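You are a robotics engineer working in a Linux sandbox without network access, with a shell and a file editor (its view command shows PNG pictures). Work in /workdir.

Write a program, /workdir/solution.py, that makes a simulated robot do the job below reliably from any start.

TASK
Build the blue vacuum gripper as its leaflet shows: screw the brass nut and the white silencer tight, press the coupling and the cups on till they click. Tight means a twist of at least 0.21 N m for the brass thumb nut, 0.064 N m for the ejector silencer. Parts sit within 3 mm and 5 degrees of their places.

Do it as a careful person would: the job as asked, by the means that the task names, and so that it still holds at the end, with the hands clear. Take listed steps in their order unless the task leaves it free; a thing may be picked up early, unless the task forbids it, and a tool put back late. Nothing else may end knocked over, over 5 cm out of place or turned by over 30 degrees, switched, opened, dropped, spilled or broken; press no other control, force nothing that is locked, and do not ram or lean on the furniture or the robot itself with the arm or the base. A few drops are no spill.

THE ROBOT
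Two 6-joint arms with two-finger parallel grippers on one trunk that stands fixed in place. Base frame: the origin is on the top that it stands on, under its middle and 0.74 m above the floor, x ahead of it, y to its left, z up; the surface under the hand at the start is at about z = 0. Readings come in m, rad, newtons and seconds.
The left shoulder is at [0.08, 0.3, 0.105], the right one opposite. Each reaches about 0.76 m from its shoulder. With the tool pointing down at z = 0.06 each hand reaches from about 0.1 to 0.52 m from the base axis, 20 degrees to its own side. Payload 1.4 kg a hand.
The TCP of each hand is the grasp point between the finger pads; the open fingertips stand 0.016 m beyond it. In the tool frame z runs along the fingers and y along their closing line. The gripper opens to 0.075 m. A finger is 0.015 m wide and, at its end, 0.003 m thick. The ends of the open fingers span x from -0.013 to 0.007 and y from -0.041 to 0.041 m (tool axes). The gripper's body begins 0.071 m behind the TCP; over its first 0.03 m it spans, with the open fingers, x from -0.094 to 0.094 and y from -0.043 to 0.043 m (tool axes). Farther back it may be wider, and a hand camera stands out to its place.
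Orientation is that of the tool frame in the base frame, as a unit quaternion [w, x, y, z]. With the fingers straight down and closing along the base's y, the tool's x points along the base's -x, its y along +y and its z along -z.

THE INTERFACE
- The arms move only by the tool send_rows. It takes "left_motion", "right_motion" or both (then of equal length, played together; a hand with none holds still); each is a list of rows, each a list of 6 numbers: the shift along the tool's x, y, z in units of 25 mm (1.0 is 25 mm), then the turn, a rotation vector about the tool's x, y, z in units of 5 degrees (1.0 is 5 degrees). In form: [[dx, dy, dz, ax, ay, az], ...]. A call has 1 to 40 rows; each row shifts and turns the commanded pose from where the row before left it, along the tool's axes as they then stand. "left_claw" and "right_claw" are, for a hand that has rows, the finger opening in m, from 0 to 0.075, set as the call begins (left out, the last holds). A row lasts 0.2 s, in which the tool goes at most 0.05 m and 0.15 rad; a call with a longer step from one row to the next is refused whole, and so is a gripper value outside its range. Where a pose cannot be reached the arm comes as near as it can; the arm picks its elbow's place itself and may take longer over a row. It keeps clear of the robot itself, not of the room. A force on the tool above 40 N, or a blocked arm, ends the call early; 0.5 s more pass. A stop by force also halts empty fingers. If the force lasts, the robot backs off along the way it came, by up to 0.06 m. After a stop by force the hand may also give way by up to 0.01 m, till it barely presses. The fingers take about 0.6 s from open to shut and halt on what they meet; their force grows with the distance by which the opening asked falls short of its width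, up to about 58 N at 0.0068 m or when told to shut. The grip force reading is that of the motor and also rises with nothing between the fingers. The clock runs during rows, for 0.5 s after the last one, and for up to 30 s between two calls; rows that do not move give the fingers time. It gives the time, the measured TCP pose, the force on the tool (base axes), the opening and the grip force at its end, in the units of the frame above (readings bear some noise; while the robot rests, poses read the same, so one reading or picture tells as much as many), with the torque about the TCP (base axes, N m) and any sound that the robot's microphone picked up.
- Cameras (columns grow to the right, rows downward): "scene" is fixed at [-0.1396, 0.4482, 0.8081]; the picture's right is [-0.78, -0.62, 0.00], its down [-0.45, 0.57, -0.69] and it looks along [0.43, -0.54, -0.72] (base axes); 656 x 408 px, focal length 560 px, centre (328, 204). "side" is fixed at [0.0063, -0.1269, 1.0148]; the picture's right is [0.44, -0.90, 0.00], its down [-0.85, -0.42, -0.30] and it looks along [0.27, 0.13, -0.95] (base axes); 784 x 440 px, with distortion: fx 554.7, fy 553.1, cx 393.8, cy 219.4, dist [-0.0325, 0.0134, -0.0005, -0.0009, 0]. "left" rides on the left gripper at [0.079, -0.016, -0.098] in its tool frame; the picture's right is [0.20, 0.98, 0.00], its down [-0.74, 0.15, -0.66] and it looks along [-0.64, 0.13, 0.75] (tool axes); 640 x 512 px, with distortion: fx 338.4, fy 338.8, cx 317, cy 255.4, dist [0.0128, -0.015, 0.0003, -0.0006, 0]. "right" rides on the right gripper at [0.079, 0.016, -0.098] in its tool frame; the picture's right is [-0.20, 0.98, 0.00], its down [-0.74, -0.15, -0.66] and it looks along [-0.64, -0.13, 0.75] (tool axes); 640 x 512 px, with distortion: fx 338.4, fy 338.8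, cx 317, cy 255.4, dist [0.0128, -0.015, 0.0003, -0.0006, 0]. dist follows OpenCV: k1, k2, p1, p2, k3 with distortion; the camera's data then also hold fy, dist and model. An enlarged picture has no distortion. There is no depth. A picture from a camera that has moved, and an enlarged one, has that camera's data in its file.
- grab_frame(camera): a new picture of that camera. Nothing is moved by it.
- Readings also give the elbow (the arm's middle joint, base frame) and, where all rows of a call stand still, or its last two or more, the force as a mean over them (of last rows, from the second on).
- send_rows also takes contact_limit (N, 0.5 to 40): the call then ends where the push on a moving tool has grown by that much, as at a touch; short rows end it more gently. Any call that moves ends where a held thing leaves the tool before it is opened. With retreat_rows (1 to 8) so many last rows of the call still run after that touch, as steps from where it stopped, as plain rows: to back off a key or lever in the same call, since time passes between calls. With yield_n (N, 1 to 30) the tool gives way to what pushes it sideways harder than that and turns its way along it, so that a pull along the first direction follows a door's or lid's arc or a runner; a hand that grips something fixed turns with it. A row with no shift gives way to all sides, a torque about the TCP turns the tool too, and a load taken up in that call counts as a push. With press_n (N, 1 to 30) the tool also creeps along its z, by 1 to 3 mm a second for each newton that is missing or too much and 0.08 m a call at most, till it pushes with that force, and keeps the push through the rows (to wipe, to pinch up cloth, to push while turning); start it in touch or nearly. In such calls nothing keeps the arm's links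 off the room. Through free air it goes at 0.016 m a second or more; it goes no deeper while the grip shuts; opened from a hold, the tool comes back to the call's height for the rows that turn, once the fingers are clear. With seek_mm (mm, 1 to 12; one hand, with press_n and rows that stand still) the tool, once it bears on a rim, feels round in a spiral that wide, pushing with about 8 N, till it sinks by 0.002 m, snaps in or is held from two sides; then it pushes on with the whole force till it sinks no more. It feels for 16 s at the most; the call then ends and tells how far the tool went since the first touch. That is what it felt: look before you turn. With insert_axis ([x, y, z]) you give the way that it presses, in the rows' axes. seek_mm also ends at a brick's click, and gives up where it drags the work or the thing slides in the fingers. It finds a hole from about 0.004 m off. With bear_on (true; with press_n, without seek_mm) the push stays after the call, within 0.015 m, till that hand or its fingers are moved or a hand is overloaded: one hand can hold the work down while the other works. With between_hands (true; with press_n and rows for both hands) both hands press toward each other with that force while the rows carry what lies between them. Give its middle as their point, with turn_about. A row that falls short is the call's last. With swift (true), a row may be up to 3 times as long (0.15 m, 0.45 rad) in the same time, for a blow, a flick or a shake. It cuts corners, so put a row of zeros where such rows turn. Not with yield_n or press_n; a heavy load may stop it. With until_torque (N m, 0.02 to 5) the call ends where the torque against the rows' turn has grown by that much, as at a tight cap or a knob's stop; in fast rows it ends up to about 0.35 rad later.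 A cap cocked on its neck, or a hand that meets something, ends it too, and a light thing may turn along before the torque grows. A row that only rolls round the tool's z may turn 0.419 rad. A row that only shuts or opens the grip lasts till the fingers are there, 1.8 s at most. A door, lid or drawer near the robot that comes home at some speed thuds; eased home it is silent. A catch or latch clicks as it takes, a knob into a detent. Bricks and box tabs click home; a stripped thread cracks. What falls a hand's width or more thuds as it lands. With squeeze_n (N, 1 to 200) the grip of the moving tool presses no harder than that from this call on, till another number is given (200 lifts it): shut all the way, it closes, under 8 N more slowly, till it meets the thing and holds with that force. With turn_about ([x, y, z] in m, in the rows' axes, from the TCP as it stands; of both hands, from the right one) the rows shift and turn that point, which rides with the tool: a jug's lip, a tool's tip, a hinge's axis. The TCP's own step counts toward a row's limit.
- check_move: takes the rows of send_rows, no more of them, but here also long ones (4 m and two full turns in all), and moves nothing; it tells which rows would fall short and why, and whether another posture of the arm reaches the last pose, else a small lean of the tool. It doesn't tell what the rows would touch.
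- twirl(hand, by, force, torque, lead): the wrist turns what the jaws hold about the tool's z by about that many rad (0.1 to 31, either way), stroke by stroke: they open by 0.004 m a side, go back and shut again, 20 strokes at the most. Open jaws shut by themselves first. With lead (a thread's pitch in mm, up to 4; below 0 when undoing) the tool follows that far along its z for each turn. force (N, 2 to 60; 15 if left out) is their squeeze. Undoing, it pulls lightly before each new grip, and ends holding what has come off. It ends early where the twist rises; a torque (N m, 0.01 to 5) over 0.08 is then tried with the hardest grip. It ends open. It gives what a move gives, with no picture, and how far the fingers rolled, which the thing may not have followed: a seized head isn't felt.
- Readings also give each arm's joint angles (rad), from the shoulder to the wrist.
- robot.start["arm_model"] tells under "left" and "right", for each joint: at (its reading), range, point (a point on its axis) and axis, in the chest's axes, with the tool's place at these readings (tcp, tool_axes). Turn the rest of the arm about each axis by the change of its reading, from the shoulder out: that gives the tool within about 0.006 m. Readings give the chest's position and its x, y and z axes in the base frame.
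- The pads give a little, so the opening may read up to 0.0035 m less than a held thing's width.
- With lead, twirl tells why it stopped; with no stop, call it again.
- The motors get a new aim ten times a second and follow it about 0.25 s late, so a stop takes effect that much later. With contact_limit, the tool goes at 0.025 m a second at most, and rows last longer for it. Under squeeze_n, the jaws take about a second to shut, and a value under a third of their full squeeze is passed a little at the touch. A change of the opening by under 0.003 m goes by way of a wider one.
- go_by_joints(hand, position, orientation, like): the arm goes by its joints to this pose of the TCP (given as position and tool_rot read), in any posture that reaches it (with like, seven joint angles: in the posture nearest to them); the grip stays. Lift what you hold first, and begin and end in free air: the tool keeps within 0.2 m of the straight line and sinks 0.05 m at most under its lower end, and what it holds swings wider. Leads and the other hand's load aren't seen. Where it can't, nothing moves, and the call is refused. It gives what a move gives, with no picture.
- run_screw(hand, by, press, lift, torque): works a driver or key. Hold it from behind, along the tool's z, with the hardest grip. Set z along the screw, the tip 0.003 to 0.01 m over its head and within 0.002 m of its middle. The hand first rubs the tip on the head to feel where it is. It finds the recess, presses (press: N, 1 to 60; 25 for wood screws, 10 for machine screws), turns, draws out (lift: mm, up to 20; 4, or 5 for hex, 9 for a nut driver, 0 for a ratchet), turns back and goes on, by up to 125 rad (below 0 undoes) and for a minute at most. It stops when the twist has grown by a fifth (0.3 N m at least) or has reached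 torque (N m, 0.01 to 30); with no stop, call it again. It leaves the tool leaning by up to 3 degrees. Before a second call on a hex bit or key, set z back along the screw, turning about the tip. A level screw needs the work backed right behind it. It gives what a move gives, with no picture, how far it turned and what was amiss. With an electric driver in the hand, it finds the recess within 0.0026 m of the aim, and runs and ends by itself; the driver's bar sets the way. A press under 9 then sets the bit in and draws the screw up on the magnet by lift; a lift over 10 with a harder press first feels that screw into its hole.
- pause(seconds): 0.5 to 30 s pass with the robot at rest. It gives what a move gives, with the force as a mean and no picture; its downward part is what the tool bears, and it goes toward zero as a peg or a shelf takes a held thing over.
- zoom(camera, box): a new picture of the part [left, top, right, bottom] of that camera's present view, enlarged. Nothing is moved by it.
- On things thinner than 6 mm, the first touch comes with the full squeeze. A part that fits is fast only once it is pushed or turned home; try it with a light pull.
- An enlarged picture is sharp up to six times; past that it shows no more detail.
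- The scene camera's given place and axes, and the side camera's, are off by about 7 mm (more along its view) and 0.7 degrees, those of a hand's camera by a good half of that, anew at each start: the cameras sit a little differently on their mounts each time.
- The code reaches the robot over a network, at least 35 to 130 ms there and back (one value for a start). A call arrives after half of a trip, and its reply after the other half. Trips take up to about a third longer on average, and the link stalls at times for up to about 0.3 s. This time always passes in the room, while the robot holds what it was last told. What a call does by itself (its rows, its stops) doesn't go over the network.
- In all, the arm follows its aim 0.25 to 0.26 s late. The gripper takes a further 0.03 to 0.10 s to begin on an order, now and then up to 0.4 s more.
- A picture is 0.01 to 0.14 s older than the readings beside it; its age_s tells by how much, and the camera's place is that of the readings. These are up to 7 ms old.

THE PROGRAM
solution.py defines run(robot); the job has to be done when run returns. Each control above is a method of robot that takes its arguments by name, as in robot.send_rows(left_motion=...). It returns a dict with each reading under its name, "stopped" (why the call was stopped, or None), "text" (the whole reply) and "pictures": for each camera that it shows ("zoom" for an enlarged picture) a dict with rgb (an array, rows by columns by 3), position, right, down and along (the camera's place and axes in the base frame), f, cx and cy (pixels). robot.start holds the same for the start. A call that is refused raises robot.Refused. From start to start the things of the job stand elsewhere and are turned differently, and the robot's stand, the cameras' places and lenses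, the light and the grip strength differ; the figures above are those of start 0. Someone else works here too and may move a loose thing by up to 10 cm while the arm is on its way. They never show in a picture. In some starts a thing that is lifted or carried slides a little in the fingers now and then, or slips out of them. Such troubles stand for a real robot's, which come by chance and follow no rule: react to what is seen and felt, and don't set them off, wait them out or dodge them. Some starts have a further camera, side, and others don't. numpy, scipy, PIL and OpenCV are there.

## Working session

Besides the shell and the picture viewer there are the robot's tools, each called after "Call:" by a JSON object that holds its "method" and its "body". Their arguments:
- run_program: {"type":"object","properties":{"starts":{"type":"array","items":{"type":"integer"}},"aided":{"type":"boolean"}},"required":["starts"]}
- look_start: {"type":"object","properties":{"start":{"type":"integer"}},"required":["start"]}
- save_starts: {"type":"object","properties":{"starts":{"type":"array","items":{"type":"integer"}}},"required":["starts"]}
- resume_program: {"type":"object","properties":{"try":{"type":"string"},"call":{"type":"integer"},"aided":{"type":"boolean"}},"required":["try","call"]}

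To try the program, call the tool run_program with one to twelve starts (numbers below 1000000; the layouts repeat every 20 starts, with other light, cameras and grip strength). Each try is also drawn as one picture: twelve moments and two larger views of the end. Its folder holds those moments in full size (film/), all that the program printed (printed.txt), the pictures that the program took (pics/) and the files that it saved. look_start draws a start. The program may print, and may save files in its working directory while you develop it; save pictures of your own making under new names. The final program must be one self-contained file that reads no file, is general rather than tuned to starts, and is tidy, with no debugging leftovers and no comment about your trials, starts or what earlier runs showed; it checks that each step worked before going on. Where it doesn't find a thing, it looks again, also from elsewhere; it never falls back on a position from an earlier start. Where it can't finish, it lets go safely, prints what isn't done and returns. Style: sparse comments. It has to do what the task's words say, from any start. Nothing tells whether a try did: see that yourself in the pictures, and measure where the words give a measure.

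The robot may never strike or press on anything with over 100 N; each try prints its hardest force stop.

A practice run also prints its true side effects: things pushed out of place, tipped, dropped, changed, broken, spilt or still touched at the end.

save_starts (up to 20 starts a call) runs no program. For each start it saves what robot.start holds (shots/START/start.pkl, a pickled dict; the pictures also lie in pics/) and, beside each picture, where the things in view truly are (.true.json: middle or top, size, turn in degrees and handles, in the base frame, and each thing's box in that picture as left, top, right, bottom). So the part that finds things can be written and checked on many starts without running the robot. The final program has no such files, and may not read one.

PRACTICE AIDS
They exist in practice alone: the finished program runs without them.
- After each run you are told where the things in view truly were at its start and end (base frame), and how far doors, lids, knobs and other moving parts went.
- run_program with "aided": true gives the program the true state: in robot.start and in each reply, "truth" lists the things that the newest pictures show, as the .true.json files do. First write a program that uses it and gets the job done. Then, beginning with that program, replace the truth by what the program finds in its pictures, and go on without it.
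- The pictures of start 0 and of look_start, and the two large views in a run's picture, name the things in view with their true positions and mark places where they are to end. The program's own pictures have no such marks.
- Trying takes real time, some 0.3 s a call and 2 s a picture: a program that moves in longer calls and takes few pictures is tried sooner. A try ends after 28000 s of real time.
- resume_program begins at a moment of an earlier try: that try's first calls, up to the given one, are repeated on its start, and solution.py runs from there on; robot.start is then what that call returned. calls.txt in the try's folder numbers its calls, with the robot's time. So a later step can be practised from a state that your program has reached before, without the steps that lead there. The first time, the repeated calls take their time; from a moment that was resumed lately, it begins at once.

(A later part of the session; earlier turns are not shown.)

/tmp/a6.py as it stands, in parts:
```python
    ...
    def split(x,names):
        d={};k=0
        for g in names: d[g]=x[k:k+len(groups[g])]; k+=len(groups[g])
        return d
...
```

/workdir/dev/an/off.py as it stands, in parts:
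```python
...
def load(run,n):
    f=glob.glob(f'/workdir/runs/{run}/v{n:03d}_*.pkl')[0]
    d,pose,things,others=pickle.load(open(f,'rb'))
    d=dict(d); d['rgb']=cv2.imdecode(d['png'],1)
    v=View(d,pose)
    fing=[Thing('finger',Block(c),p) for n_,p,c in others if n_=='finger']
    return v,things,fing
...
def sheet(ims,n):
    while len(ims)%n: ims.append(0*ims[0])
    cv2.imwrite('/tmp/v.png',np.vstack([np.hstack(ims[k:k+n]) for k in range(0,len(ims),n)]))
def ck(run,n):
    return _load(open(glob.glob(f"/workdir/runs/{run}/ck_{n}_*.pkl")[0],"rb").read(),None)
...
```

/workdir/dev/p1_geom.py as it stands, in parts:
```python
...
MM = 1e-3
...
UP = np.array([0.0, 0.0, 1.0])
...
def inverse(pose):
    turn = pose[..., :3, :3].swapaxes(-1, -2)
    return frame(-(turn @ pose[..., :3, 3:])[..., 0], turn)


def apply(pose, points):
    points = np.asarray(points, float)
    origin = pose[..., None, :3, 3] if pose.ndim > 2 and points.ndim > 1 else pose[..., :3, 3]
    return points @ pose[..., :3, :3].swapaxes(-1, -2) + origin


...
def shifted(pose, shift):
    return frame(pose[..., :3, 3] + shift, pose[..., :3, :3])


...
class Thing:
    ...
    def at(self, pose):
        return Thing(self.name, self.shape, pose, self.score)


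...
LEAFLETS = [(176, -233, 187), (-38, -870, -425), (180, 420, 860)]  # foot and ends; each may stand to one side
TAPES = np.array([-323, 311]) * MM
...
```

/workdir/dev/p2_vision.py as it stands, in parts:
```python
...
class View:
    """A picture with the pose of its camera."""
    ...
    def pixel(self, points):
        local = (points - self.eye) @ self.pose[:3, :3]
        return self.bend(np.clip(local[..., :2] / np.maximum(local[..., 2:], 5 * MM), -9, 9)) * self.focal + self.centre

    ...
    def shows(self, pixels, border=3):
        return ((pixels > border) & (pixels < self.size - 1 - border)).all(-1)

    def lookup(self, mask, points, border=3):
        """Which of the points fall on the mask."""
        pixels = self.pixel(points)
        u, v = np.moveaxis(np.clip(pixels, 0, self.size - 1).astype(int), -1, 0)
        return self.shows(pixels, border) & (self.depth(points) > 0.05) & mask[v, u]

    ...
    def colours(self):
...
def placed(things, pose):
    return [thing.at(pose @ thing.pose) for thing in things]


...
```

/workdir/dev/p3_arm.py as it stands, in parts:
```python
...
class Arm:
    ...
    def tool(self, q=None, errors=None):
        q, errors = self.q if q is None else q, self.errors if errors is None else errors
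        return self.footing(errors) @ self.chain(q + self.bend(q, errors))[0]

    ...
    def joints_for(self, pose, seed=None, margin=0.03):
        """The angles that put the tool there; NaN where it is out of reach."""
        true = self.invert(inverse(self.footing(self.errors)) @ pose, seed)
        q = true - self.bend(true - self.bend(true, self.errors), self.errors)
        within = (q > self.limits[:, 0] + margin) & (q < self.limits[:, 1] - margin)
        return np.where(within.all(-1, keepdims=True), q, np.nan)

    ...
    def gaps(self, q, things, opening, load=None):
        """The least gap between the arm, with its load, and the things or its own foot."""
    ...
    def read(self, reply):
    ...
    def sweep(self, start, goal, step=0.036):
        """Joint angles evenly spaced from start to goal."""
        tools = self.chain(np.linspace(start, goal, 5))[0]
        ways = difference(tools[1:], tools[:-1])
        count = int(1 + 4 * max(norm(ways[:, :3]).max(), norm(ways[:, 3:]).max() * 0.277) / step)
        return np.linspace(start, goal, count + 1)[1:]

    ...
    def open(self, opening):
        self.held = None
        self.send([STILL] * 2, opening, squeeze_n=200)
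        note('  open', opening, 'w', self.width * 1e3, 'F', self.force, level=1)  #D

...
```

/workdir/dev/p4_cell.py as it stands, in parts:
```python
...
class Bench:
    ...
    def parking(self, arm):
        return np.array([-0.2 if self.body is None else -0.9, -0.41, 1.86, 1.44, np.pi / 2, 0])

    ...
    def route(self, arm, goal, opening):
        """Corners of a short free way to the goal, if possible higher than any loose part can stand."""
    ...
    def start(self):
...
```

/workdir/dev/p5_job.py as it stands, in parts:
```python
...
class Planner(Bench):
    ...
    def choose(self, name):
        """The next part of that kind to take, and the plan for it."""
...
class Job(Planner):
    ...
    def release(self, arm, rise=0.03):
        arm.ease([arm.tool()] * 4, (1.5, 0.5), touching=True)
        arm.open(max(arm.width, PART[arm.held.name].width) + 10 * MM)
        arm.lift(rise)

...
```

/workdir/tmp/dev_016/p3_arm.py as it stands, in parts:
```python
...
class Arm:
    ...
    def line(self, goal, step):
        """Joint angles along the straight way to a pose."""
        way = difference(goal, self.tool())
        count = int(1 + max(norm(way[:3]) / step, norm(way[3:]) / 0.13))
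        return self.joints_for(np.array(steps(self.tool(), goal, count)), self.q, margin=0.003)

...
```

```bash
cd /workdir && grep -v '^  ' runs/021_start22/log.txt | grep -vE 'observe|\] body|seen-nom' | cut -c1-200 | grep -E 'PLAN|TROUBLE|INSPECT|SLIP|span|cpu'; grep -E "out of reach|stopped|heard" runs/021_start22/texts.txt | cut -c1-250 | head -20
```

```text
[67 #31] PLAN stem direct [256.9  25.1  23.5]mm right 3.3 tilt 0 None
[102 #51] INSPECT stem [0.85 0.86 0.85 0.41] 115 height -0.618 was 0
[102 #51] PLAN stem direct [229.8  69.2  23.5]mm right 3.5 tilt 0 None
[144 #73] INSPECT stem [0.85 0.85 0.49 0.53] 115 height 0.53 was 0
[144 #73] PLAN stem direct [ 413.3 -212.1   23.5]mm right 3.5 tilt 0 None
[183 #95] INSPECT stem [0.87 0.85 0.87 0.45] 118 height -0.341 was 0
[183 #95] PLAN stem direct [166.4  67.2  23.5]mm left 3.5 tilt 0 None
[232 #118] INSPECT stem [0.62 0.67 0.62 0.46 0.6  0.6  0.42 0.36] 84 height 0.346 was 0.63
[232 #118] PLAN plate direct [ 339.7 -265.1    1.2]mm right 5 tilt 0 None
[272 #140] INSPECT plate [0.86 0.86 0.86 0.59] 128 height 0.183 was 0
[272 #140] PLAN nut direct [ 147.1 -191.9    7.5]mm right 6.9 tilt 0 None
[304 #156] span -192 height 7.39
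[316 #161] INSPECT nut [0.47 0.42 0.49 0.25 0.78 0.76 0.8  0.78] 85 height 6.48 was 6.72
[341 #170] INSPECT nut [0.49 0.49 0.45 0.29 0.7  0.71 0.7  0.68] 76 height 5.06 was 5.15
[366 #179] INSPECT nut [0.44 0.43 0.45 0.27 0.78 0.77 0.79 0.75] 85 height 3.67 was 3.73
[390 #188] INSPECT nut [0.61 0.61 0.61 0.35 0.78 0.77 0.78 0.76] 85 height 2.5 was 2.34
[418 #201] INSPECT nut [0.56 0.6  0.6  0.32 0.61 0.62 0.61 0.61] 66 height 1.65 was 1.17
[435 #211] INSPECT nut [0.82 0.8  0.82 0.32] 89 height 0.0501 was 0.985
[452 #221] INSPECT nut [0.44 0.46 0.45 0.34 0.59 0.59 0.58 0.58] 64 height 0.292 was 0
[463 #229] INSPECT nut [0.64 0.63 0.63 0.63 0.6  0.59 0.61 0.59] 70 height 0.574 was 0
[463 #229] PLAN silencer direct [123.7 -16.5  14.5]mm right 5.1 tilt 0 None
[496 #246] span -192 height 2.78
[507 #251] INSPECT silencer [0.85 0.85 0.46 0.49] 127 height 2.73 was 2.11
[533 #261] INSPECT silencer [0.89 0.89 0.56 0.47] 133 height 1.55 was 1.4
[549 #271] INSPECT silencer [0.9  0.9  0.9  0.46] 134 height 0.719 was 0.884
[566 #281] INSPECT silencer [0.85 0.85 0.86 0.39] 127 height 0.0721 was 0.0523
[579 #290] INSPECT silencer [0.7  0.7  0.7  0.41] 105 height -0.943 was 0
[579 #290] PLAN coupling direct [ 471.1 -249.7   11.9]mm right 5.5 tilt 0 None
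[619 #315] INSPECT coupling [0.85 0.84 0.87 0.47] 116 height 0.631 was 0
[619 #315] PLAN cup direct [235.6 -76.8  12. ]mm right 2.9 tilt 0 None
[655 #337] INSPECT cup [0.75 0.75 0.74 0.22] 83 height 0.621 was 0
[655 #337] PLAN cup direct [ 455.1 -122.4   12. ]mm right 3.8 tilt 0 None
[693 #360] INSPECT cup [0.75 0.75 0.75 0.16] 83 height 0.359 was 0
[693 #360] PLAN cup direct [302.6 175.   12. ]mm left 3.3 tilt 0 None
[743 #385] INSPECT cup [0.68 0.68 0.68 0.14] 76 height 0.184 was 0
[743 #385] PLAN cup shifting [ 536.6 -260.8   12. ]mm right 8.4 tilt 37 [223.8 -65.6   0. ]mm
[798 #405] PLAN cup direct [222.8 -63.9  12. ]mm right 3.8 tilt 10 None
[833 #426] INSPECT cup [0.88 0.88 0.2  0.14] 97 height 0.0483 was 0
[839 #427] cpu 163
#311 send_rows {'right_motion': 4} right joints allow a turn about the tool's z of: [0.175, -4.014] | heard: snap
#333 send_rows {'right_motion': 4} right joints allow a turn about the tool's z of: [1.222, -2.967] | heard: snap
#356 send_rows {'right_motion': 4} right joints allow a turn about the tool's z of: [1.222, -2.967] | heard: snap
#381 send_rows {'left_motion': 4} left joints allow a turn about the tool's z of: [0.524, -3.491] | heard: snap
#421 send_rows {'right_motion': 12} right joints allow a turn about the tool's z of: [1.571, -2.618] | heard: snap
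```

```bash
cd /workdir && ls runs/021_start22 | grep -v '^v' ; ls runs/021_start22/v*jpg | wc -l; cat runs/021_start22/printed.txt; cat dev/sheet.py; ls shots | head -30; cat shots/2/*scene*.true.json 2>/dev/null | head -c 300; ls shots/2
```

```text
calls.txt
ck_118_plate.pkl
ck_140_nut.pkl
ck_229_silencer.pkl
ck_290_coupling.pkl
ck_315_cup.pkl
ck_31_stem.pkl
ck_337_cup.pkl
ck_360_cup.pkl
ck_385_cup.pkl
ck_405_cup.pkl
ck_51_stem.pkl
ck_73_stem.pkl
ck_95_stem.pkl
film.png
log.txt
printed.txt
solution.py
texts.txt
150
The gripper is built.
import sys,glob,cv2,numpy as np
d=sys.argv[1]; pat=sys.argv[2]; n=int(sys.argv[3]) if len(sys.argv)>3 else 4; w=int(sys.argv[4]) if len(sys.argv)>4 else 480
fs=sorted(glob.glob(f'/workdir/runs/{d}/v*.jpg'))
if pat[0].isdigit():
    keep=set()
    for p in pat.split(','):
        a=p.split('-'); keep|=set(range(int(a[0]),int(a[-1])+1))
    fs=[f for f in fs if int(f.split('/')[-1][1:4]) in keep]
else: fs=[f for f in fs if any(p in f.split('/')[-1] for p in pat.split(','))]
ims=[cv2.resize(cv2.imread(f),(w,int(w*.8)),interpolation=cv2.INTER_AREA) for f in fs[:30]]
while len(ims)%n: ims.append(0*ims[0])
cv2.imwrite('/tmp/v.png',np.vstack([np.hstack(ims[k:k+n]) for k in range(0,len(ims),n)])); print(len(fs))
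0
1
10
11
12
13
14
15
16
17
18
19
2
3
4
5
6
7
8
9
pics
start.pkl
```

View /workdir/runs/021_start22/film.png

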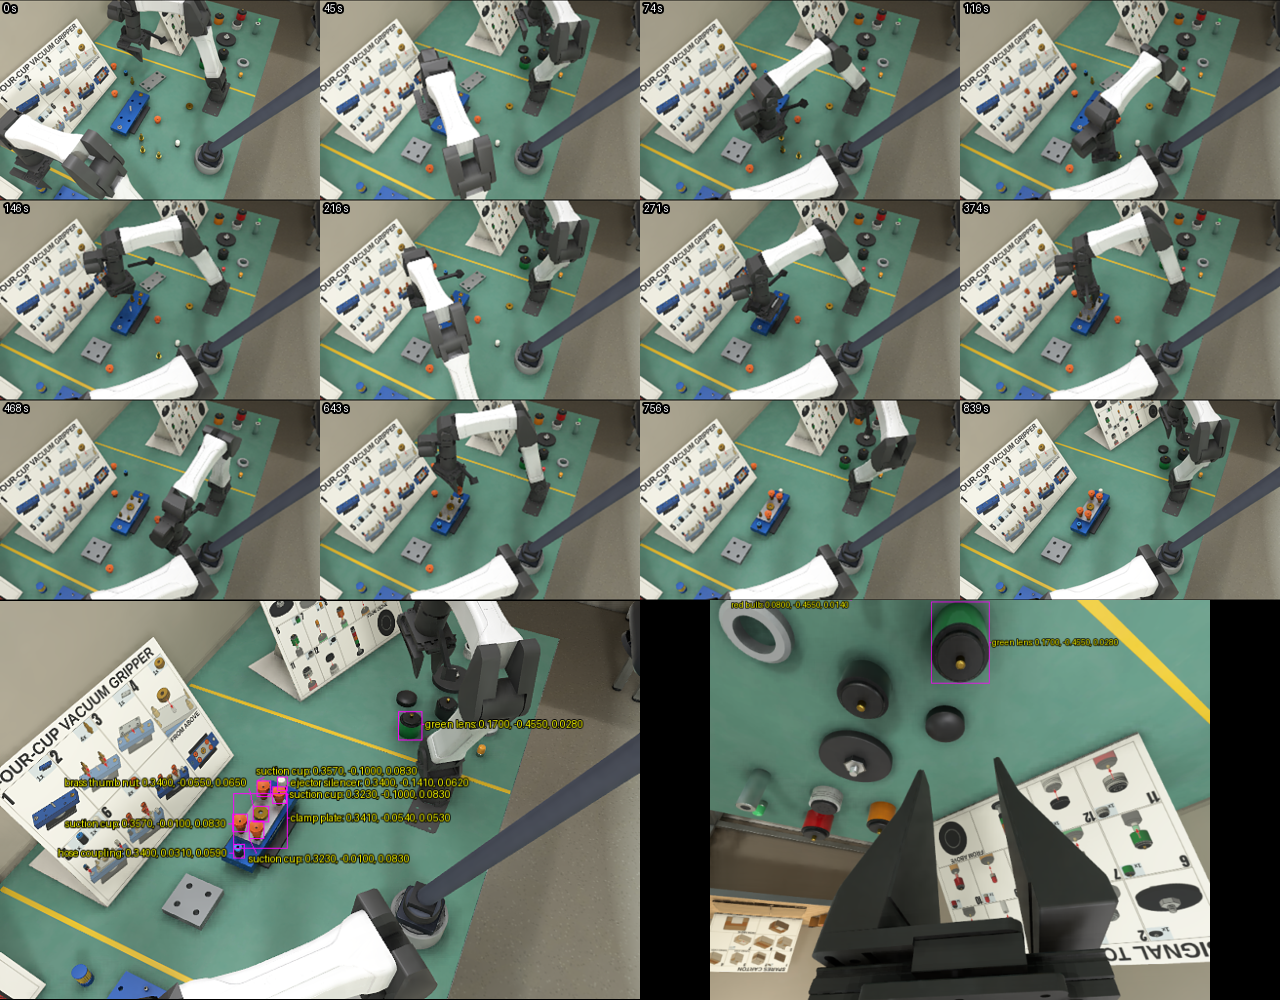

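```bash
cd /workdir && awk '/#385\] MARK/{f=1} f' runs/021_start22/log.txt | grep -v blob | cut -c1-200 | head -70; ls runs/021_start22/v*jpg | tail -22 | xargs -n1 basename | tr '\n' ' '
```

```text
[743 #385] MARK cup
[743 #385] PLAN cup shifting [ 536.6 -260.8   12. ]mm right 8.4 tilt 37 [223.8 -65.6   0. ]mm
  [743 #385] travel left 1 [171.8 429.6 198.1]mm
  [754 #386]   moved 26 [-2.6 -0.6  2.   3.9  5.6 -3. ] F [2.5 1.6 2.2] M [ 0.02  0.02 -0.08] w 36.2 None
  [754 #386] travel right 2 [ 535.1 -266.6   50.5]mm
  [756 #387]   moved 3 [ 0.3 -0.2 -0.2  2.2 -0.1  1.2] F [ 0.3 -2.6  0.3] M [0.03 0.01 0.07] w 40.4 None
  [760 #388]   moved 15 [ 0.7  2.1  3.   0.4 -0.1  4.3] F [-4.7  0.8  0.1] M [-0.04 -0.01  0.01] w 40.4 None
[760 #389] part cup [np.float64(0.96), np.float64(0.12)] 76 [ 536.2 -261.2    0.4]mm [-0.44 -0.43  0.4  -0.43 -0.64  0.  ]
[760 #390] observe right 178 ['rac0', 'cup0', 'sil180', 'cou90', 'ste99']
  [766 #391]   moved 3 [ 0.2  1.8 -0.8  7.2  1.9 -0.5] F [ 0.9 -0.3  2.2] M [-0.06  0.11 -0.03] w 40.4 None
  [768 #392]   eased [-0.6  0.8 -3.3  4.1  3.1  2. ] F [ 0.1  0.3 -0.3] e [-0.6 -6.1 -4.5  5.6  3.4  1.7] None
  [771 #393]   eased [-2.3  0.  -2.8  2.  10.1  0. ] F [-6.   1.3 -1.6] e [ 1.  -2.5 -6.8 -2.  -0.3  1.4] None
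[771 #393] in tool [ 2.2  2.4 -1.9 -8.3  0.6 -6.2]
  [772 #394]   shut 28 w 24.4 26.7 F [ 2.  -0.6 -0.2]
  [774 #395]   moved 3 [-1.   0.3 -3.9  0.5  6.   0.8] F [ 0.4  1.3 -1.9] M [ 0.   -0.04 -0.03] w 24.4 None
[774 #396] held cup [np.float64(0.98)] 58 [-9.4  0.3 22. ]mm [-0.5  0.3 -0.5  3.2 11.8  2.4] axis [594.6   4. ]
  [774 #396] travel right 3 [220.1 -61.4  38.3]mm
  [779 #397]   moved 14 [  0.    0.1   2.4  -3.2 -21.2  -2.8] F [ 1.  -0.5  1.2] M [ 0.05 -0.02  0.03] w 24.4 None
  [790 #399]   moved 48 [-2.7  1.5 -2.8  4.5  6.7 -1.9] F [-0.6 -2.9 -0.8] M [ 0.04  0.02 -0.04] w 24.4 None
  [791 #400]   moved 2 [-0.8 -1.5  1.5  1.1  3.7  1.2] F [-1.   0.5  2.2] M [-0.04  0.04 -0.08] w 24.4 None
[791 #401] held cup [np.float64(1.0)] 59 [-9.5  0.4 21.9]mm [-0.1  0.1 -0.1 -3.6 -3.9 -2.7] axis [597.7  -0.5]
  [794 #402]   eased [-0.8  1.5  2.1  8.6  7.1 -1. ] F [-0.8  0.6  2.8] e [ -0.3  11.9   8.3 -20.8  -7.7   2.3] None
  [795 #403]   eased [ 0.7 -0.1  0.3 -2.8 -1.5 -1.2] F [-1.  -2.5  0.2] e [ 1.7 -2.3  2.8 -3.  -2.1 -0.3] None
  [796 #404]   open 0.036 w 35.1 F [-0.1 -1.6  0.3]
  [798 #405]   moved 3 [ 0.1  1.1 -2.3 -8.7  2.5  2.2] F [ 1.2  0.4 -2.5] M [ 0.04 -0.03 -0.01] w 35.1 None
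[798 #405] MARK cup
[798 #405] PLAN cup direct [222.8 -63.9  12. ]mm right 3.8 tilt 10 None
  [798 #405] travel right 3 [222.3 -64.6  51.4]mm
  [799 #406]   moved 1 [-0.1 -0.2 -0.6 -6.9  1.1  2. ] F [ 0.9  0.3 -1.8] M [0.03 0.   0.06] w 39.6 None
  [803 #407]   moved 13 [ 0.8 -2.   1.1 -3.7 -1.9 -3.3] F [1.8 3.  0.4] M [-0.08  0.02  0.08] w 39.6 None
  [804 #408]   moved 1 [-0.1  0.4  2.4  9.4 -7.8 -5.7] F [ 0.9 -0.3  1.7] M [-0.06 -0.03  0.02] w 39.6 None
[804 #409] part cup [np.float64(0.93), np.float64(0.24)] 113 [221.4 -60.8   1.6]mm [-1.4  3.   1.6  8.2  9.2 -0. ]
[804 #410] observe right 178 ['rac0', 'sil180', 'cou90', 'ste99', 'cup1']
  [808 #411]   moved 2 [-0.7  0.2 -0.7  1.1  3.3 -0.7] F [ 0.8 -1.1  1.4] M [-0.06 -0.03 -0.04] w 39.6 None
[808 #411] in tool [ 0.1 -0.8  1.3  3.3 -0.7 -1.3]
  [810 #412]   shut 28 w 25 23.7 F [ 0.3 -1.   2.1]
  [811 #413]   moved 3 [-0.5  0.3 -0.9  1.2  1.1  2.9] F [-0.7 -2.8 -2.8] M [ 0.04 -0.1   0.  ] w 25 None
[811 #414] held cup [np.float64(0.38), np.float64(0.38), np.float64(0.63), np.float64(0.94), np.float64(0.35)] 95 [ 4.  -1.6 28.2]mm [  0.7  -1.6  -0.4  87.2  -6.1 -14.5] axis [-163.8   88.3]
  [811 #414] travel right 3 [359.  -12.8 114.7]mm
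  [818 #415]   moved 4 [-0.3  1.1 -0.6 -1.  -0.3  4.7] F [-0.2 -0.8 -1. ] M [ 0.   -0.08  0.04] w 25 None
  [820 #416]   moved 10 [ 0.  -0.6  0.4  2.2 -4.   1.7] F [-3.5 -2.  -2. ] M [0.   0.01 0.02] w 25 None
  [822 #417]   moved 1 [ 0.7 -0.1 -1.2 -1.4  3.3  0.8] F [2.  2.3 1.1] M [-0.02  0.03  0.04] w 25 None
[822 #418] held cup [np.float64(0.91)] 90 [ 3.8 -1.6 28.5]mm [-0.2  -0.09  0.36 -1.22 -0.91  0.12] axis [-162.9   87. ]
[822 #418] body right 1 24 [-0.3  0.4 -0.1 -0.9  2.7 -3.9]
[822 #418] align cup [ 0.5 -0.1 13.6 -0.1  1.3  0.5]
  [824 #419]   eased [-0.1  0.3 -0.2 -2.2  5.1 -2.3] F [-1.7 -1.3 -1.4] e [-0.2 -6.2  8.7 -7.9  1.  -2.7] None
[824 #420] held cup [np.float64(0.92)] 91 [ 3.8 -1.6 28.5]mm [-0.    0.02  0.02 -1.28 -0.01  0.21] axis [-162.9   85.8]
[824 #420] body right 1 24 [-0.3  1.  -0.2 -2.2  2.4 -2. ]
[824 #420] align cup [-0.3  0.6 11.8  0.2  5.  -3.6]
  [828 #421]   eased [ 0.5  0.4 -0.1  1.3  1.6 -2.5] F [-1.1 -0.2 -1.7] e [ 0.9 -3.1  4.2 -1.4  1.7 -1.9] None
[828 #421] peck cup [0. 0. 0.]mm miss [ 0.5  0.4 -0.1]mm F [-1.1 -0.2 -1.7] snap
  [829 #422]   eased [ 0.4  0.1 -1.  -0.5 -2.7 -0.9] F [-0.8 -0.6  5.6] e [-0.4 30.2 14.9  9.2 11.5 -3.6] None
[829 #422] press 6 [ 0.5  0.1 -1. ]mm F [-0.8 -0.6  5.6] snap
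  [831 #423]   eased [-0.3  0.7  0.6  1.8  2.1  0.3] F [2.  2.2 2.3] e [-0.6 -1.7  4.6 -3.4  2.7 -0.8] None
  [832 #424]   open 0.036 w 35.7 F [3.  2.6 1.5]
  [833 #425]   moved 3 [ 0.2 -0.8  1.8  7.3 -8.1 -2. ] F [-4.4 -3.2 -2.1] M [ 0.02 -0.02 -0.02] w 35.7 None
[833 #426] body right 1 23 [-0.   0.7  0.1 -1.1  2.  -2.8]
[833 #426] INSPECT cup [0.88 0.88 0.2  0.14] 97 height 0.0483 was 0
  [833 #426] travel right 1 [ 151.  -432.5  196.8]mm
  [839 #427]   moved 19 [ 1.  -0.1  3.5 -6.6 -3.1 -7.3] F [ 1.8 -0.5  2.1] M [-0.05 -0.06 -0.05] w 35.7 None
[839 #427] cpu 163
v129_part.jpg v130_observe.jpg v131_held.jpg v132_held.jpg v133_body.jpg v134_held.jpg v135_body.jpg v136_body.jpg v137_fitted.jpg v138_part.jpg v139_observe.jpg v140_held.jpg v141_held.jpg v142_part.jpg v143_observe.jpg v144_held.jpg v145_held.jpg v146_body.jpg v147_held.jpg v148_body.jpg v149_body.jpg v150_fitted.jpg 
```

```bash
cd /workdir && python - <<'E'
import cv2,numpy as np
im=cv2.imread('runs/021_start22/film.png')
a=[cv2.resize(im[y:y+110,x+90:x+290],None,fx=3.5,fy=3.5,interpolation=cv2.INTER_CUBIC) for x,y in ((0,0),(320,400),(640,400),(960,400))]
b=[cv2.resize(cv2.imread(f'runs/021_start22/{f}.jpg'),(700,560)) for f in ('v139_observe','v141_held')]
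cv2.imwrite('/tmp/v.png',np.vstack([np.hstack(a[:2]),np.hstack(a[2:]),np.hstack(b)]))
E
cat > /tmp/r1.py <<'E'
exec(open('/workdir/dev/an/off.py').read())
np.set_printoptions(precision=2, linewidth=220)
job=ck('021_start22',385); arm=job.arms[0]
for c in job.leaflets:
    P=apply(job.body,c.thing.shape.corners); print(P.min(0)*1e3,P.max(0)*1e3, c.SHIFTS[c.votes>c.votes.max()-3].min(0)*1e3,c.SHIFTS[c.votes>c.votes.max()-3].max(0)*1e3,c.votes.max())
th,plan=job.choose('cup')
left=job.arms[1]; left.motor=job.parking(left)
arm.motor=arm.joints_for(shifted(plan.grasp,UP*.02)); arm.held=th.at(plan.hold); job.loose.remove(th); arm.width=.025
goal=arm.joints_for(shifted(plan.release@inverse(plan.hold),UP*.015))
way=[arm.q]+job.route(arm,goal,.025)
for a,b in zip(way,way[1:]):
    print(a,b)
    for q in arm.sweep(a,b,.05): print('  ',arm.tool(q)[:3,3]*1e3,arm.gaps(q,placed([job.leaflets[1].thing],job.body),.025)*1e3)
E
python /tmp/r1.py
```

```text
[ 494.82 -241.68   -3.8 ] [700.53 191.09 267.37] [-12.  60.   0.] [-8. 60.  0.] -28.0
[ 265.82 -993.15   -4.57] [ 472.29 -530.4   266.71] [ -8. -60.   0.] [ -4. -55.   0.] -7.0
[505.   321.24  -1.71] [711.59 788.99 269.59] [-20. -30.   0.] [  8. -15.   0.] -2.0
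[-0.22  0.83  1.21  1.1   0.88  1.67] [-0.22 -0.41  1.86  1.44  1.57  1.67]
   [ 510.13 -270.89   86.42] 30.0
   [ 478.99 -275.93  122.33] 30.0
   [ 442.67 -280.88  152.56] 30.0
   [ 402.37 -285.89  176.46] 30.0
   [ 359.38 -291.13  193.62] 30.0
   [ 315.04 -296.76  203.89] 30.0
   [ 270.7  -302.94  207.35] 30.0
[-0.22 -0.41  1.86  1.44  1.57  1.67] [ 1.36  0.41  1.76  1.39  2.08 -0.84]
   [ 270.81 -292.09  200.04] 30.0
   [ 270.15 -281.71  192.9 ] 30.0
   [ 268.88 -271.89  185.96] 30.0
   [ 267.16 -262.63  179.27] 30.0
   [ 265.13 -253.94  172.86] 30.0
   [ 262.96 -245.77  166.76] 30.0
   [ 260.77 -238.06  160.97] 30.0
   [ 258.69 -230.7   155.5 ] 30.0
   [ 256.81 -223.57  150.35] 30.0
   [ 255.19 -216.53  145.51] 30.0
   [ 253.87 -209.42  140.95] 30.0
   [ 252.84 -202.09  136.64] 30.0
   [ 252.05 -194.37  132.55] 30.0
   [ 251.44 -186.12  128.62] 30.0
   [ 250.89 -177.22  124.82] 30.0
   [ 250.25 -167.54  121.07] 30.0
   [ 249.36 -157.01  117.33] 30.0
   [ 248.03 -145.6   113.52] 30.0
   [ 246.05 -133.3   109.58] 30.0
   [ 243.23 -120.15  105.45] 30.0
   [ 239.35 -106.23  101.06] 30.0
   [234.22 -91.67  96.35] 30.0
   [227.66 -76.64  91.27] 30.0
   [219.54 -61.34  85.77] 30.0
[ 1.36  0.41  1.76  1.39  2.08 -0.84] [ 1.36  0.48  1.84  1.23  2.08 -0.83]
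   [219.54 -61.35  40.77] 28.297993010643438
```

View /tmp/v.png

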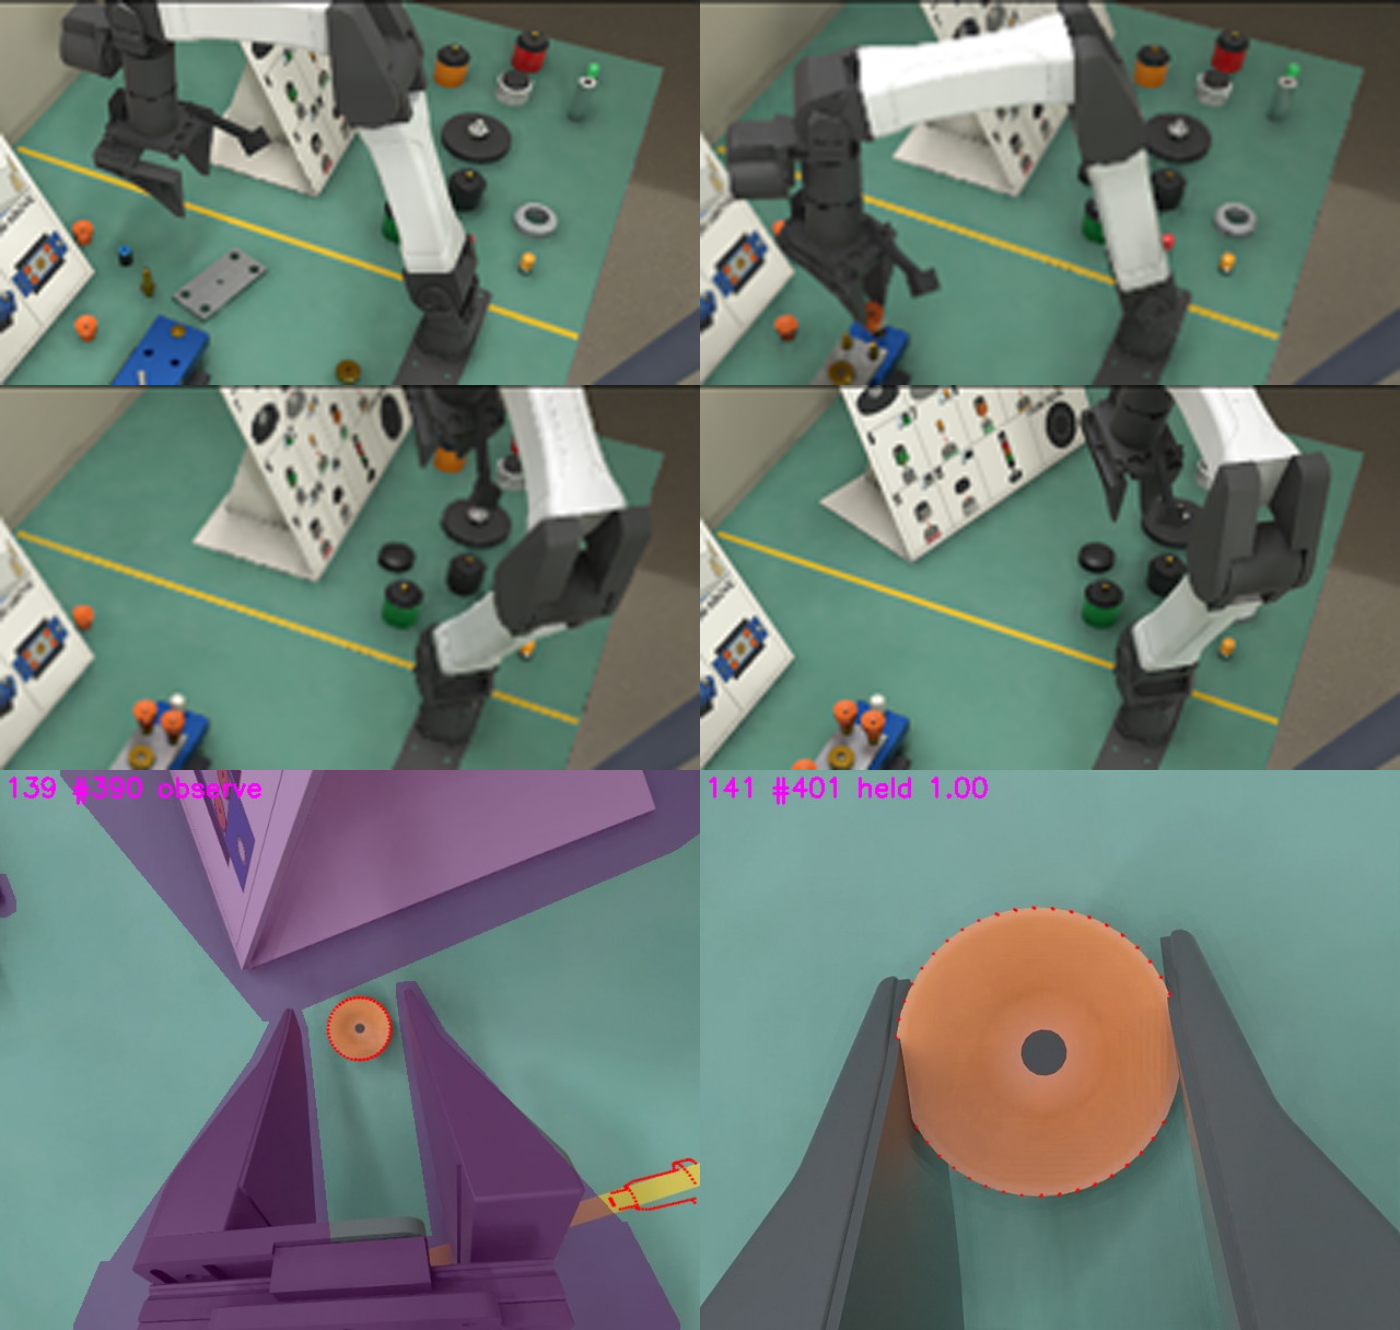

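```bash
cd /workdir && cat > /tmp/r2.py <<'E'
exec(open('/workdir/dev/an/off.py').read())
import json
np.set_printoptions(precision=0, linewidth=220)
for k in range(20):
    out={}
    for f in glob.glob(f'/workdir/shots/{k}/pics/*.true.json'):
        d=json.load(open(f))
        for t in (d if isinstance(d,list) else d.get('things',d)):
            if 'leaflet' in t['name']: out[t['name']]=(t.get('middle'),t.get('size'),t.get('turn'))
    print(k,out)
job=ck('021_start22',385); arm=job.arms[0]
st=pickle.load(open('/workdir/shots/2/start.pkl','rb'))
v=View(st['pictures']['scene']); im=cv2.resize(st['pictures']['scene']['rgb'][:,:,::-1],None,fx=2,fy=2)
for c,pl in zip(job.leaflets,LEAFLETS):
    for P,col in ((apply(job.body,c.thing.shape.corners),(0,0,255)),(apply(job.body,c.corners),(255,0,0))):
        for p in v.pixel(P): cv2.circle(im,tuple((p*2).astype(int).tolist()),3,col,-1)
cv2.imwrite('/tmp/v.png',im)
E
python /tmp/r2.py
```

```text
0 {}
1 {}
2 {}
3 {'vacuum gripper leaflet': (None, [0.42, 0.193, 0.265], None)}
4 {}
5 {}
6 {}
7 {}
8 {}
9 {}
10 {}
11 {}
12 {}
13 {}
14 {}
15 {}
16 {}
17 {}
18 {}
19 {}
```

View /tmp/v.png

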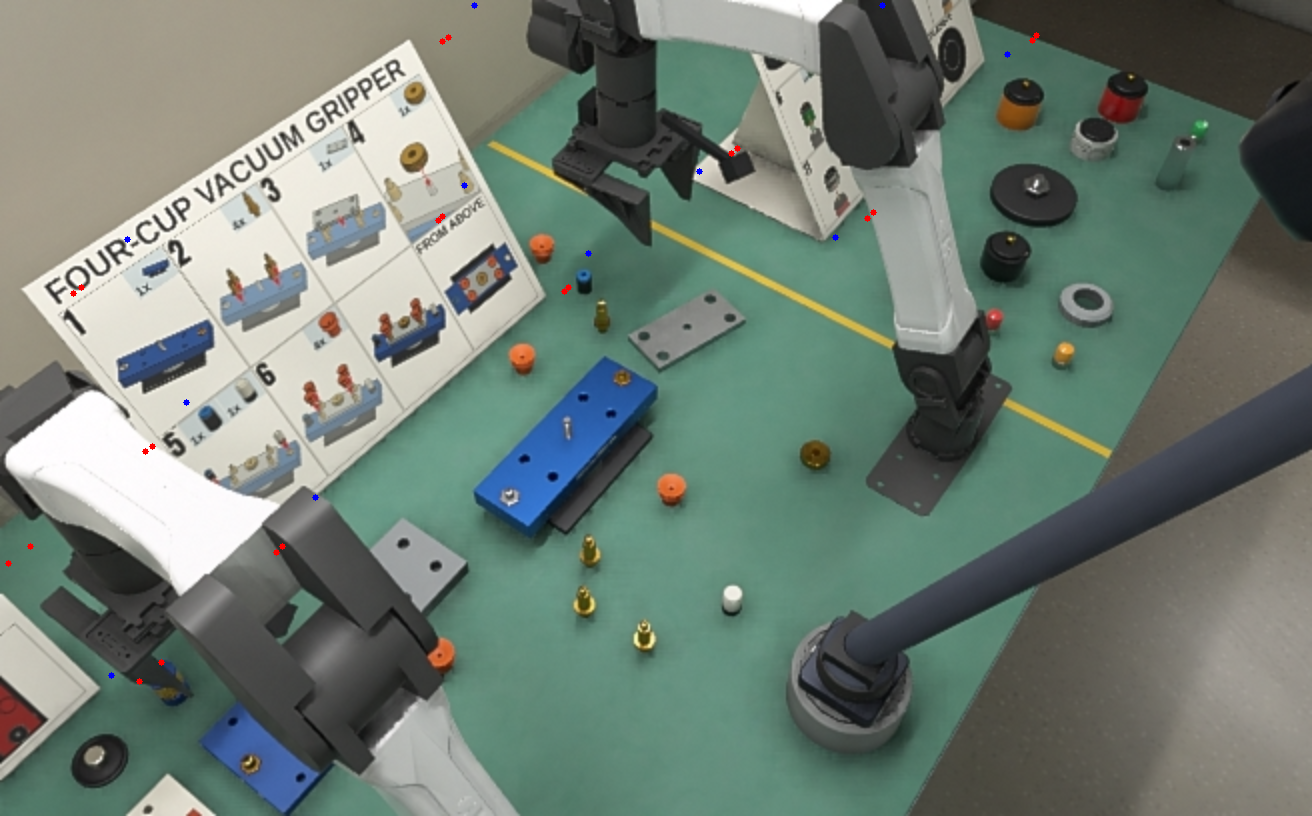

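```bash
cd /workdir && cat > /tmp/r3.py <<'E'
exec(open('/workdir/dev/an/off.py').read())
np.set_printoptions(precision=0, linewidth=220)
run=sys.argv[1]
n=sorted(int(f.split('ck_')[1].split('_')[0]) for f in glob.glob(f'/workdir/runs/{run}/ck_*'))
job=ck(run,n[-1])
ims=[]
T=np.zeros((3,2,15,25))
for f in sorted(glob.glob(f'/workdir/runs/{run}/v*_observe.pkl')):
    k=int(f.split('/')[-1][1:4]); v,th,fi=load(run,k); col=v.colours()
    im0=cv2.imread(f[:-3]+'jpg')
    free=np.ones(v.size[::-1],bool); free[330:]=False
    hit=False
    for i,c in enumerate(job.leaflets):
        P=apply(job.body,c.marks)
        a=(v.lookup(col['mat']&free,P)&(c.pale>0)).sum(1).reshape(15,25); b=(v.lookup(col['pale']&free,P)&(c.pale<0)).sum(1).reshape(15,25)
        T[i,0]+=a; T[i,1]+=b
        if i==1 and a.max()+b.max()>0:
            im=v.pic['rgb'][:,:,::-1].copy(); im[col['mat']]=im[col['mat']]*.5+[0,90,0]
            for p,s in zip(v.pixel(P[7*25+12]),c.pale):
                if v.shows(p): cv2.circle(im,tuple(p.astype(int).tolist()),2,(0,0,255) if s>0 else (255,0,0),-1)
            cv2.putText(im,str(k),(5,25),0,1,(255,0,255),2); ims.append(im)
for i in range(3):
    print(i); print(T[i,0,3:12:2]); print(T[i,1,3:12:2])
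sheet(ims[:6],2)
E
python /tmp/r3.py 021_start22
```

```text
0
[[74. 69. 68. 72. 73. 71. 67. 71. 71. 73. 71. 77. 76. 70. 66. 67. 63. 63. 59. 53. 49. 42. 37. 34. 29.]
 [70. 66. 69. 68. 69. 69. 71. 74. 81. 81. 79. 81. 76. 73. 65. 60. 53. 47. 41. 36. 34. 30. 24. 19. 14.]
 [61. 58. 59. 61. 65. 67. 71. 79. 80. 78. 74. 72. 66. 62. 47. 38. 36. 34. 31. 28. 26. 23. 21. 18. 12.]
 [52. 52. 54. 54. 62. 66. 70. 66. 71. 66. 61. 55. 43. 30. 27. 21. 19. 20. 18. 21. 22. 24. 19. 14.  6.]
 [52. 49. 52. 60. 67. 65. 63. 64. 64. 56. 49. 40. 33. 21. 16. 12. 18. 19. 20. 20. 23. 20. 17. 11.  6.]]
[[ 42.  40.  38.  36.  41.  40.  41.  43.  49.  52.  56.  58.  63.  66.  65.  64.  65.  63.  56.  51.  42.  40.  28.  20.  12.]
 [ 44.  44.  45.  44.  44.  50.  56.  59.  62.  67.  73.  75.  75.  78.  74.  69.  63.  60.  60.  51.  44.  38.  33.  22.  20.]
 [ 91.  89.  90.  93.  98. 101.  98. 106. 109. 115. 118. 122. 121. 114. 108. 107. 104. 100.  95.  89.  87.  80.  76.  71.  66.]
 [135. 139. 143. 146. 149. 154. 156. 161. 164. 166. 166. 168. 162. 154. 153. 154. 153. 143. 139. 143. 141. 131. 130. 128. 122.]
 [145. 144. 146. 153. 155. 159. 159. 166. 168. 169. 162. 165. 159. 158. 155. 156. 155. 153. 154. 157. 153. 150. 151. 151. 152.]]
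1
[[ 0.  0.  0.  0.  0.  0.  0.  0.  0.  0.  0.  0.  0.  0.  0.  0.  0.  0.  0.  0.  2.  2.  3.  5.  7.]
 [ 0.  0.  0.  0.  0.  0.  0.  0.  0.  0.  0.  0.  0.  0.  0.  0.  0.  0.  0.  1.  2.  4.  5.  6.  8.]
 [ 0.  0.  0.  0.  0.  0.  0.  0.  0.  0.  0.  0.  0.  0.  0.  0.  0.  0.  0.  1.  3.  4.  7.  8.  9.]
 [ 0.  0.  0.  0.  0.  0.  0.  0.  0.  0.  0.  0.  0.  0.  0.  0.  0.  0.  0.  2.  3.  3.  6.  8. 10.]
 [ 0.  0.  0.  0.  0.  0.  0.  0.  0.  0.  0.  0.  0.  0.  0.  0.  0.  0.  0.  0.  2.  3.  6.  8. 10.]]
[[ 0.  0.  0.  1.  2.  3.  4.  5.  5.  6.  7.  7.  7.  8.  7.  7.  7.  6.  6.  4.  3.  2.  3.  1.  0.]
 [ 5.  6.  7.  7.  8.  8.  7.  7.  7.  7.  7.  7.  7.  8.  9.  9.  8.  8.  6.  5.  5.  4.  3.  2.  0.]
 [10.  9.  8. 12. 10.  8. 12. 10. 11. 10. 11. 13. 16. 16. 13. 17. 17. 15. 10. 11.  9. 11.  8.  3.  3.]
 [19. 20. 20. 19. 21. 22. 23. 23. 25. 26. 28. 29. 28. 29. 29. 29. 28. 26. 24. 23. 21. 20. 17. 15. 14.]
 [16. 18. 18. 21. 21. 22. 23. 26. 26. 27. 26. 26. 28. 28. 29. 28. 29. 25. 24. 22. 20. 20. 16. 16. 14.]]
2
[[13. 11.  8.  5.  4.  3.  1.  1.  1.  1.  1.  0.  0.  0.  0.  0.  0.  0.  0.  0.  0.  0.  0.  0.  0.]
 [14. 12. 11.  8.  6.  4.  2.  1.  0.  0.  0.  0.  0.  0.  0.  0.  0.  0.  0.  0.  0.  0.  0.  0.  0.]
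 [14. 13. 11.  7.  6.  4.  2.  2.  0.  0.  0.  0.  0.  0.  0.  0.  0.  0.  0.  0.  0.  0.  0.  0.  0.]
 [15. 13. 11.  9.  6.  4.  3.  2.  0.  0.  0.  0.  0.  0.  0.  0.  0.  0.  0.  0.  0.  0.  0.  0.  0.]
 [16. 14. 12.  8.  7.  5.  4.  2.  0.  0.  0.  0.  0.  0.  0.  0.  0.  0.  0.  0.  0.  0.  0.  0.  0.]]
[[0. 0. 0. 0. 0. 0. 0. 1. 2. 2. 3. 4. 5. 6. 7. 7. 7. 7. 7. 6. 5. 5. 4. 3. 2.]
 [0. 0. 0. 0. 0. 0. 0. 1. 1. 2. 3. 4. 5. 6. 6. 7. 7. 7. 7. 7. 7. 6. 5. 4. 3.]
 [0. 0. 0. 0. 0. 0. 0. 1. 2. 2. 3. 4. 5. 6. 7. 7. 7. 7. 7. 7. 7. 7. 6. 6. 5.]
 [1. 2. 1. 0. 0. 1. 1. 1. 1. 2. 4. 4. 5. 6. 6. 7. 7. 7. 7. 7. 7. 7. 7. 7. 6.]
 [1. 1. 1. 3. 1. 1. 1. 3. 3. 3. 4. 6. 8. 7. 7. 8. 9. 7. 7. 7. 7. 8. 7. 7. 7.]]
```

View /tmp/v.png

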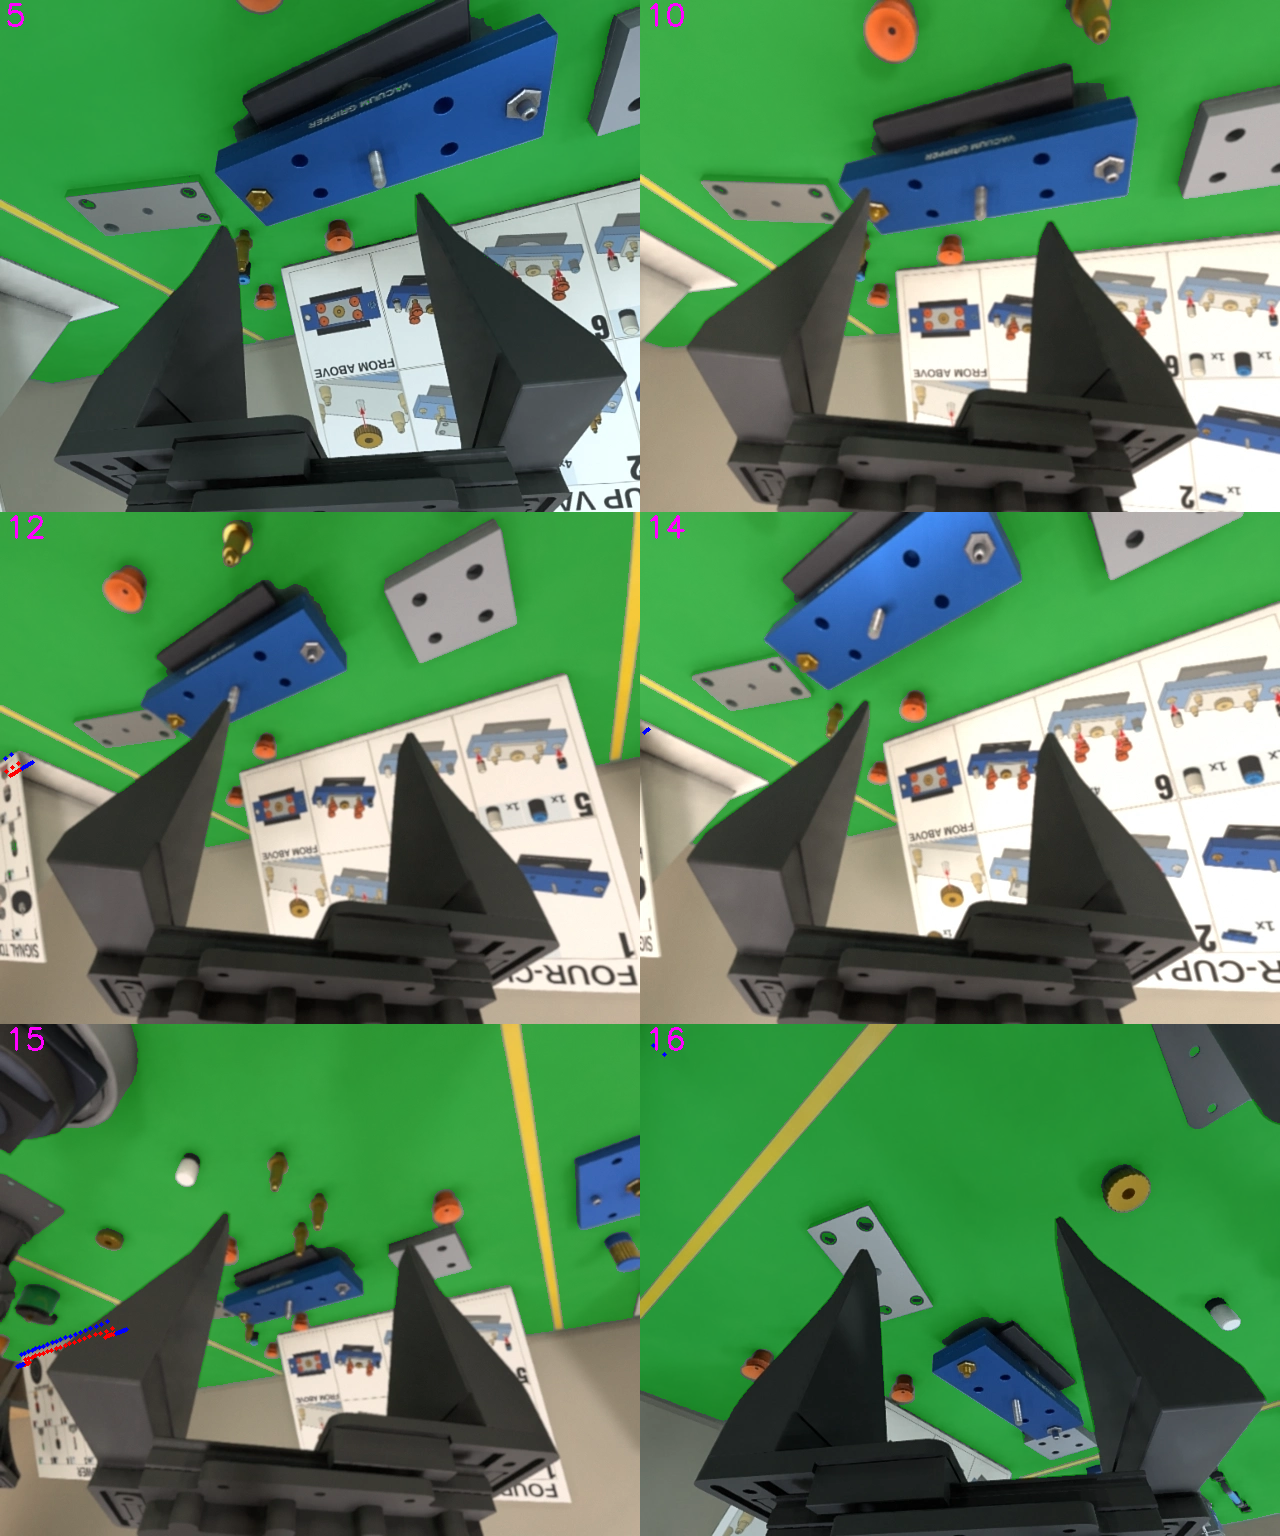

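```bash
cd /workdir && cat > /tmp/r4.py <<'E'
exec(open('/workdir/dev/an/off.py').read())
B={}
for p,ks in (((0.34,-0.055),(0,1,2,5,9,10,13,14,15,17)),((0.34,-0.155),(4,16,19)),((0.29,-0.105),(6,11,18)),((0.29,-0.155),(7,8)),((0.29,-0.055),(12,)),((0.24,-0.155),(3,))):
    for k in ks: B[k]=p
ims=[]
for k in range(20):
    st=pickle.load(open(f'/workdir/shots/{k}/start.pkl','rb'))
    pic=st['pictures']['scene']; v=View(pic)
    y,x=np.meshgrid(np.arange(520,-520,-2.),np.arange(300,-90,-2.))
    P=np.dstack([x*MM+B[k][0],y*MM+B[k][1],0*x]); px=v.pixel(P).astype(np.float32)
    im=cv2.remap(pic['rgb'][:,:,::-1].copy(),px[...,0],px[...,1],1)
    f=lambda x,y:(int((520-y)/2),int((300-x)/2))
    for foot,a,b in LEAFLETS:
        cv2.line(im,f(foot,a),f(foot,b),(0,0,255)); cv2.line(im,f(foot,a),f(foot+195,a),(0,0,255)); cv2.line(im,f(foot,b),f(foot+195,b),(0,0,255))
    for t in TAPES: cv2.line(im,f(-90,t*1e3),f(-40,t*1e3),(255,0,0))
    cv2.putText(im,str(k),(4,20),0,.7,(255,0,255),2); ims.append(im)
sheet(ims,3)
E
python /tmp/r4.py
```

```text
(no output)
```

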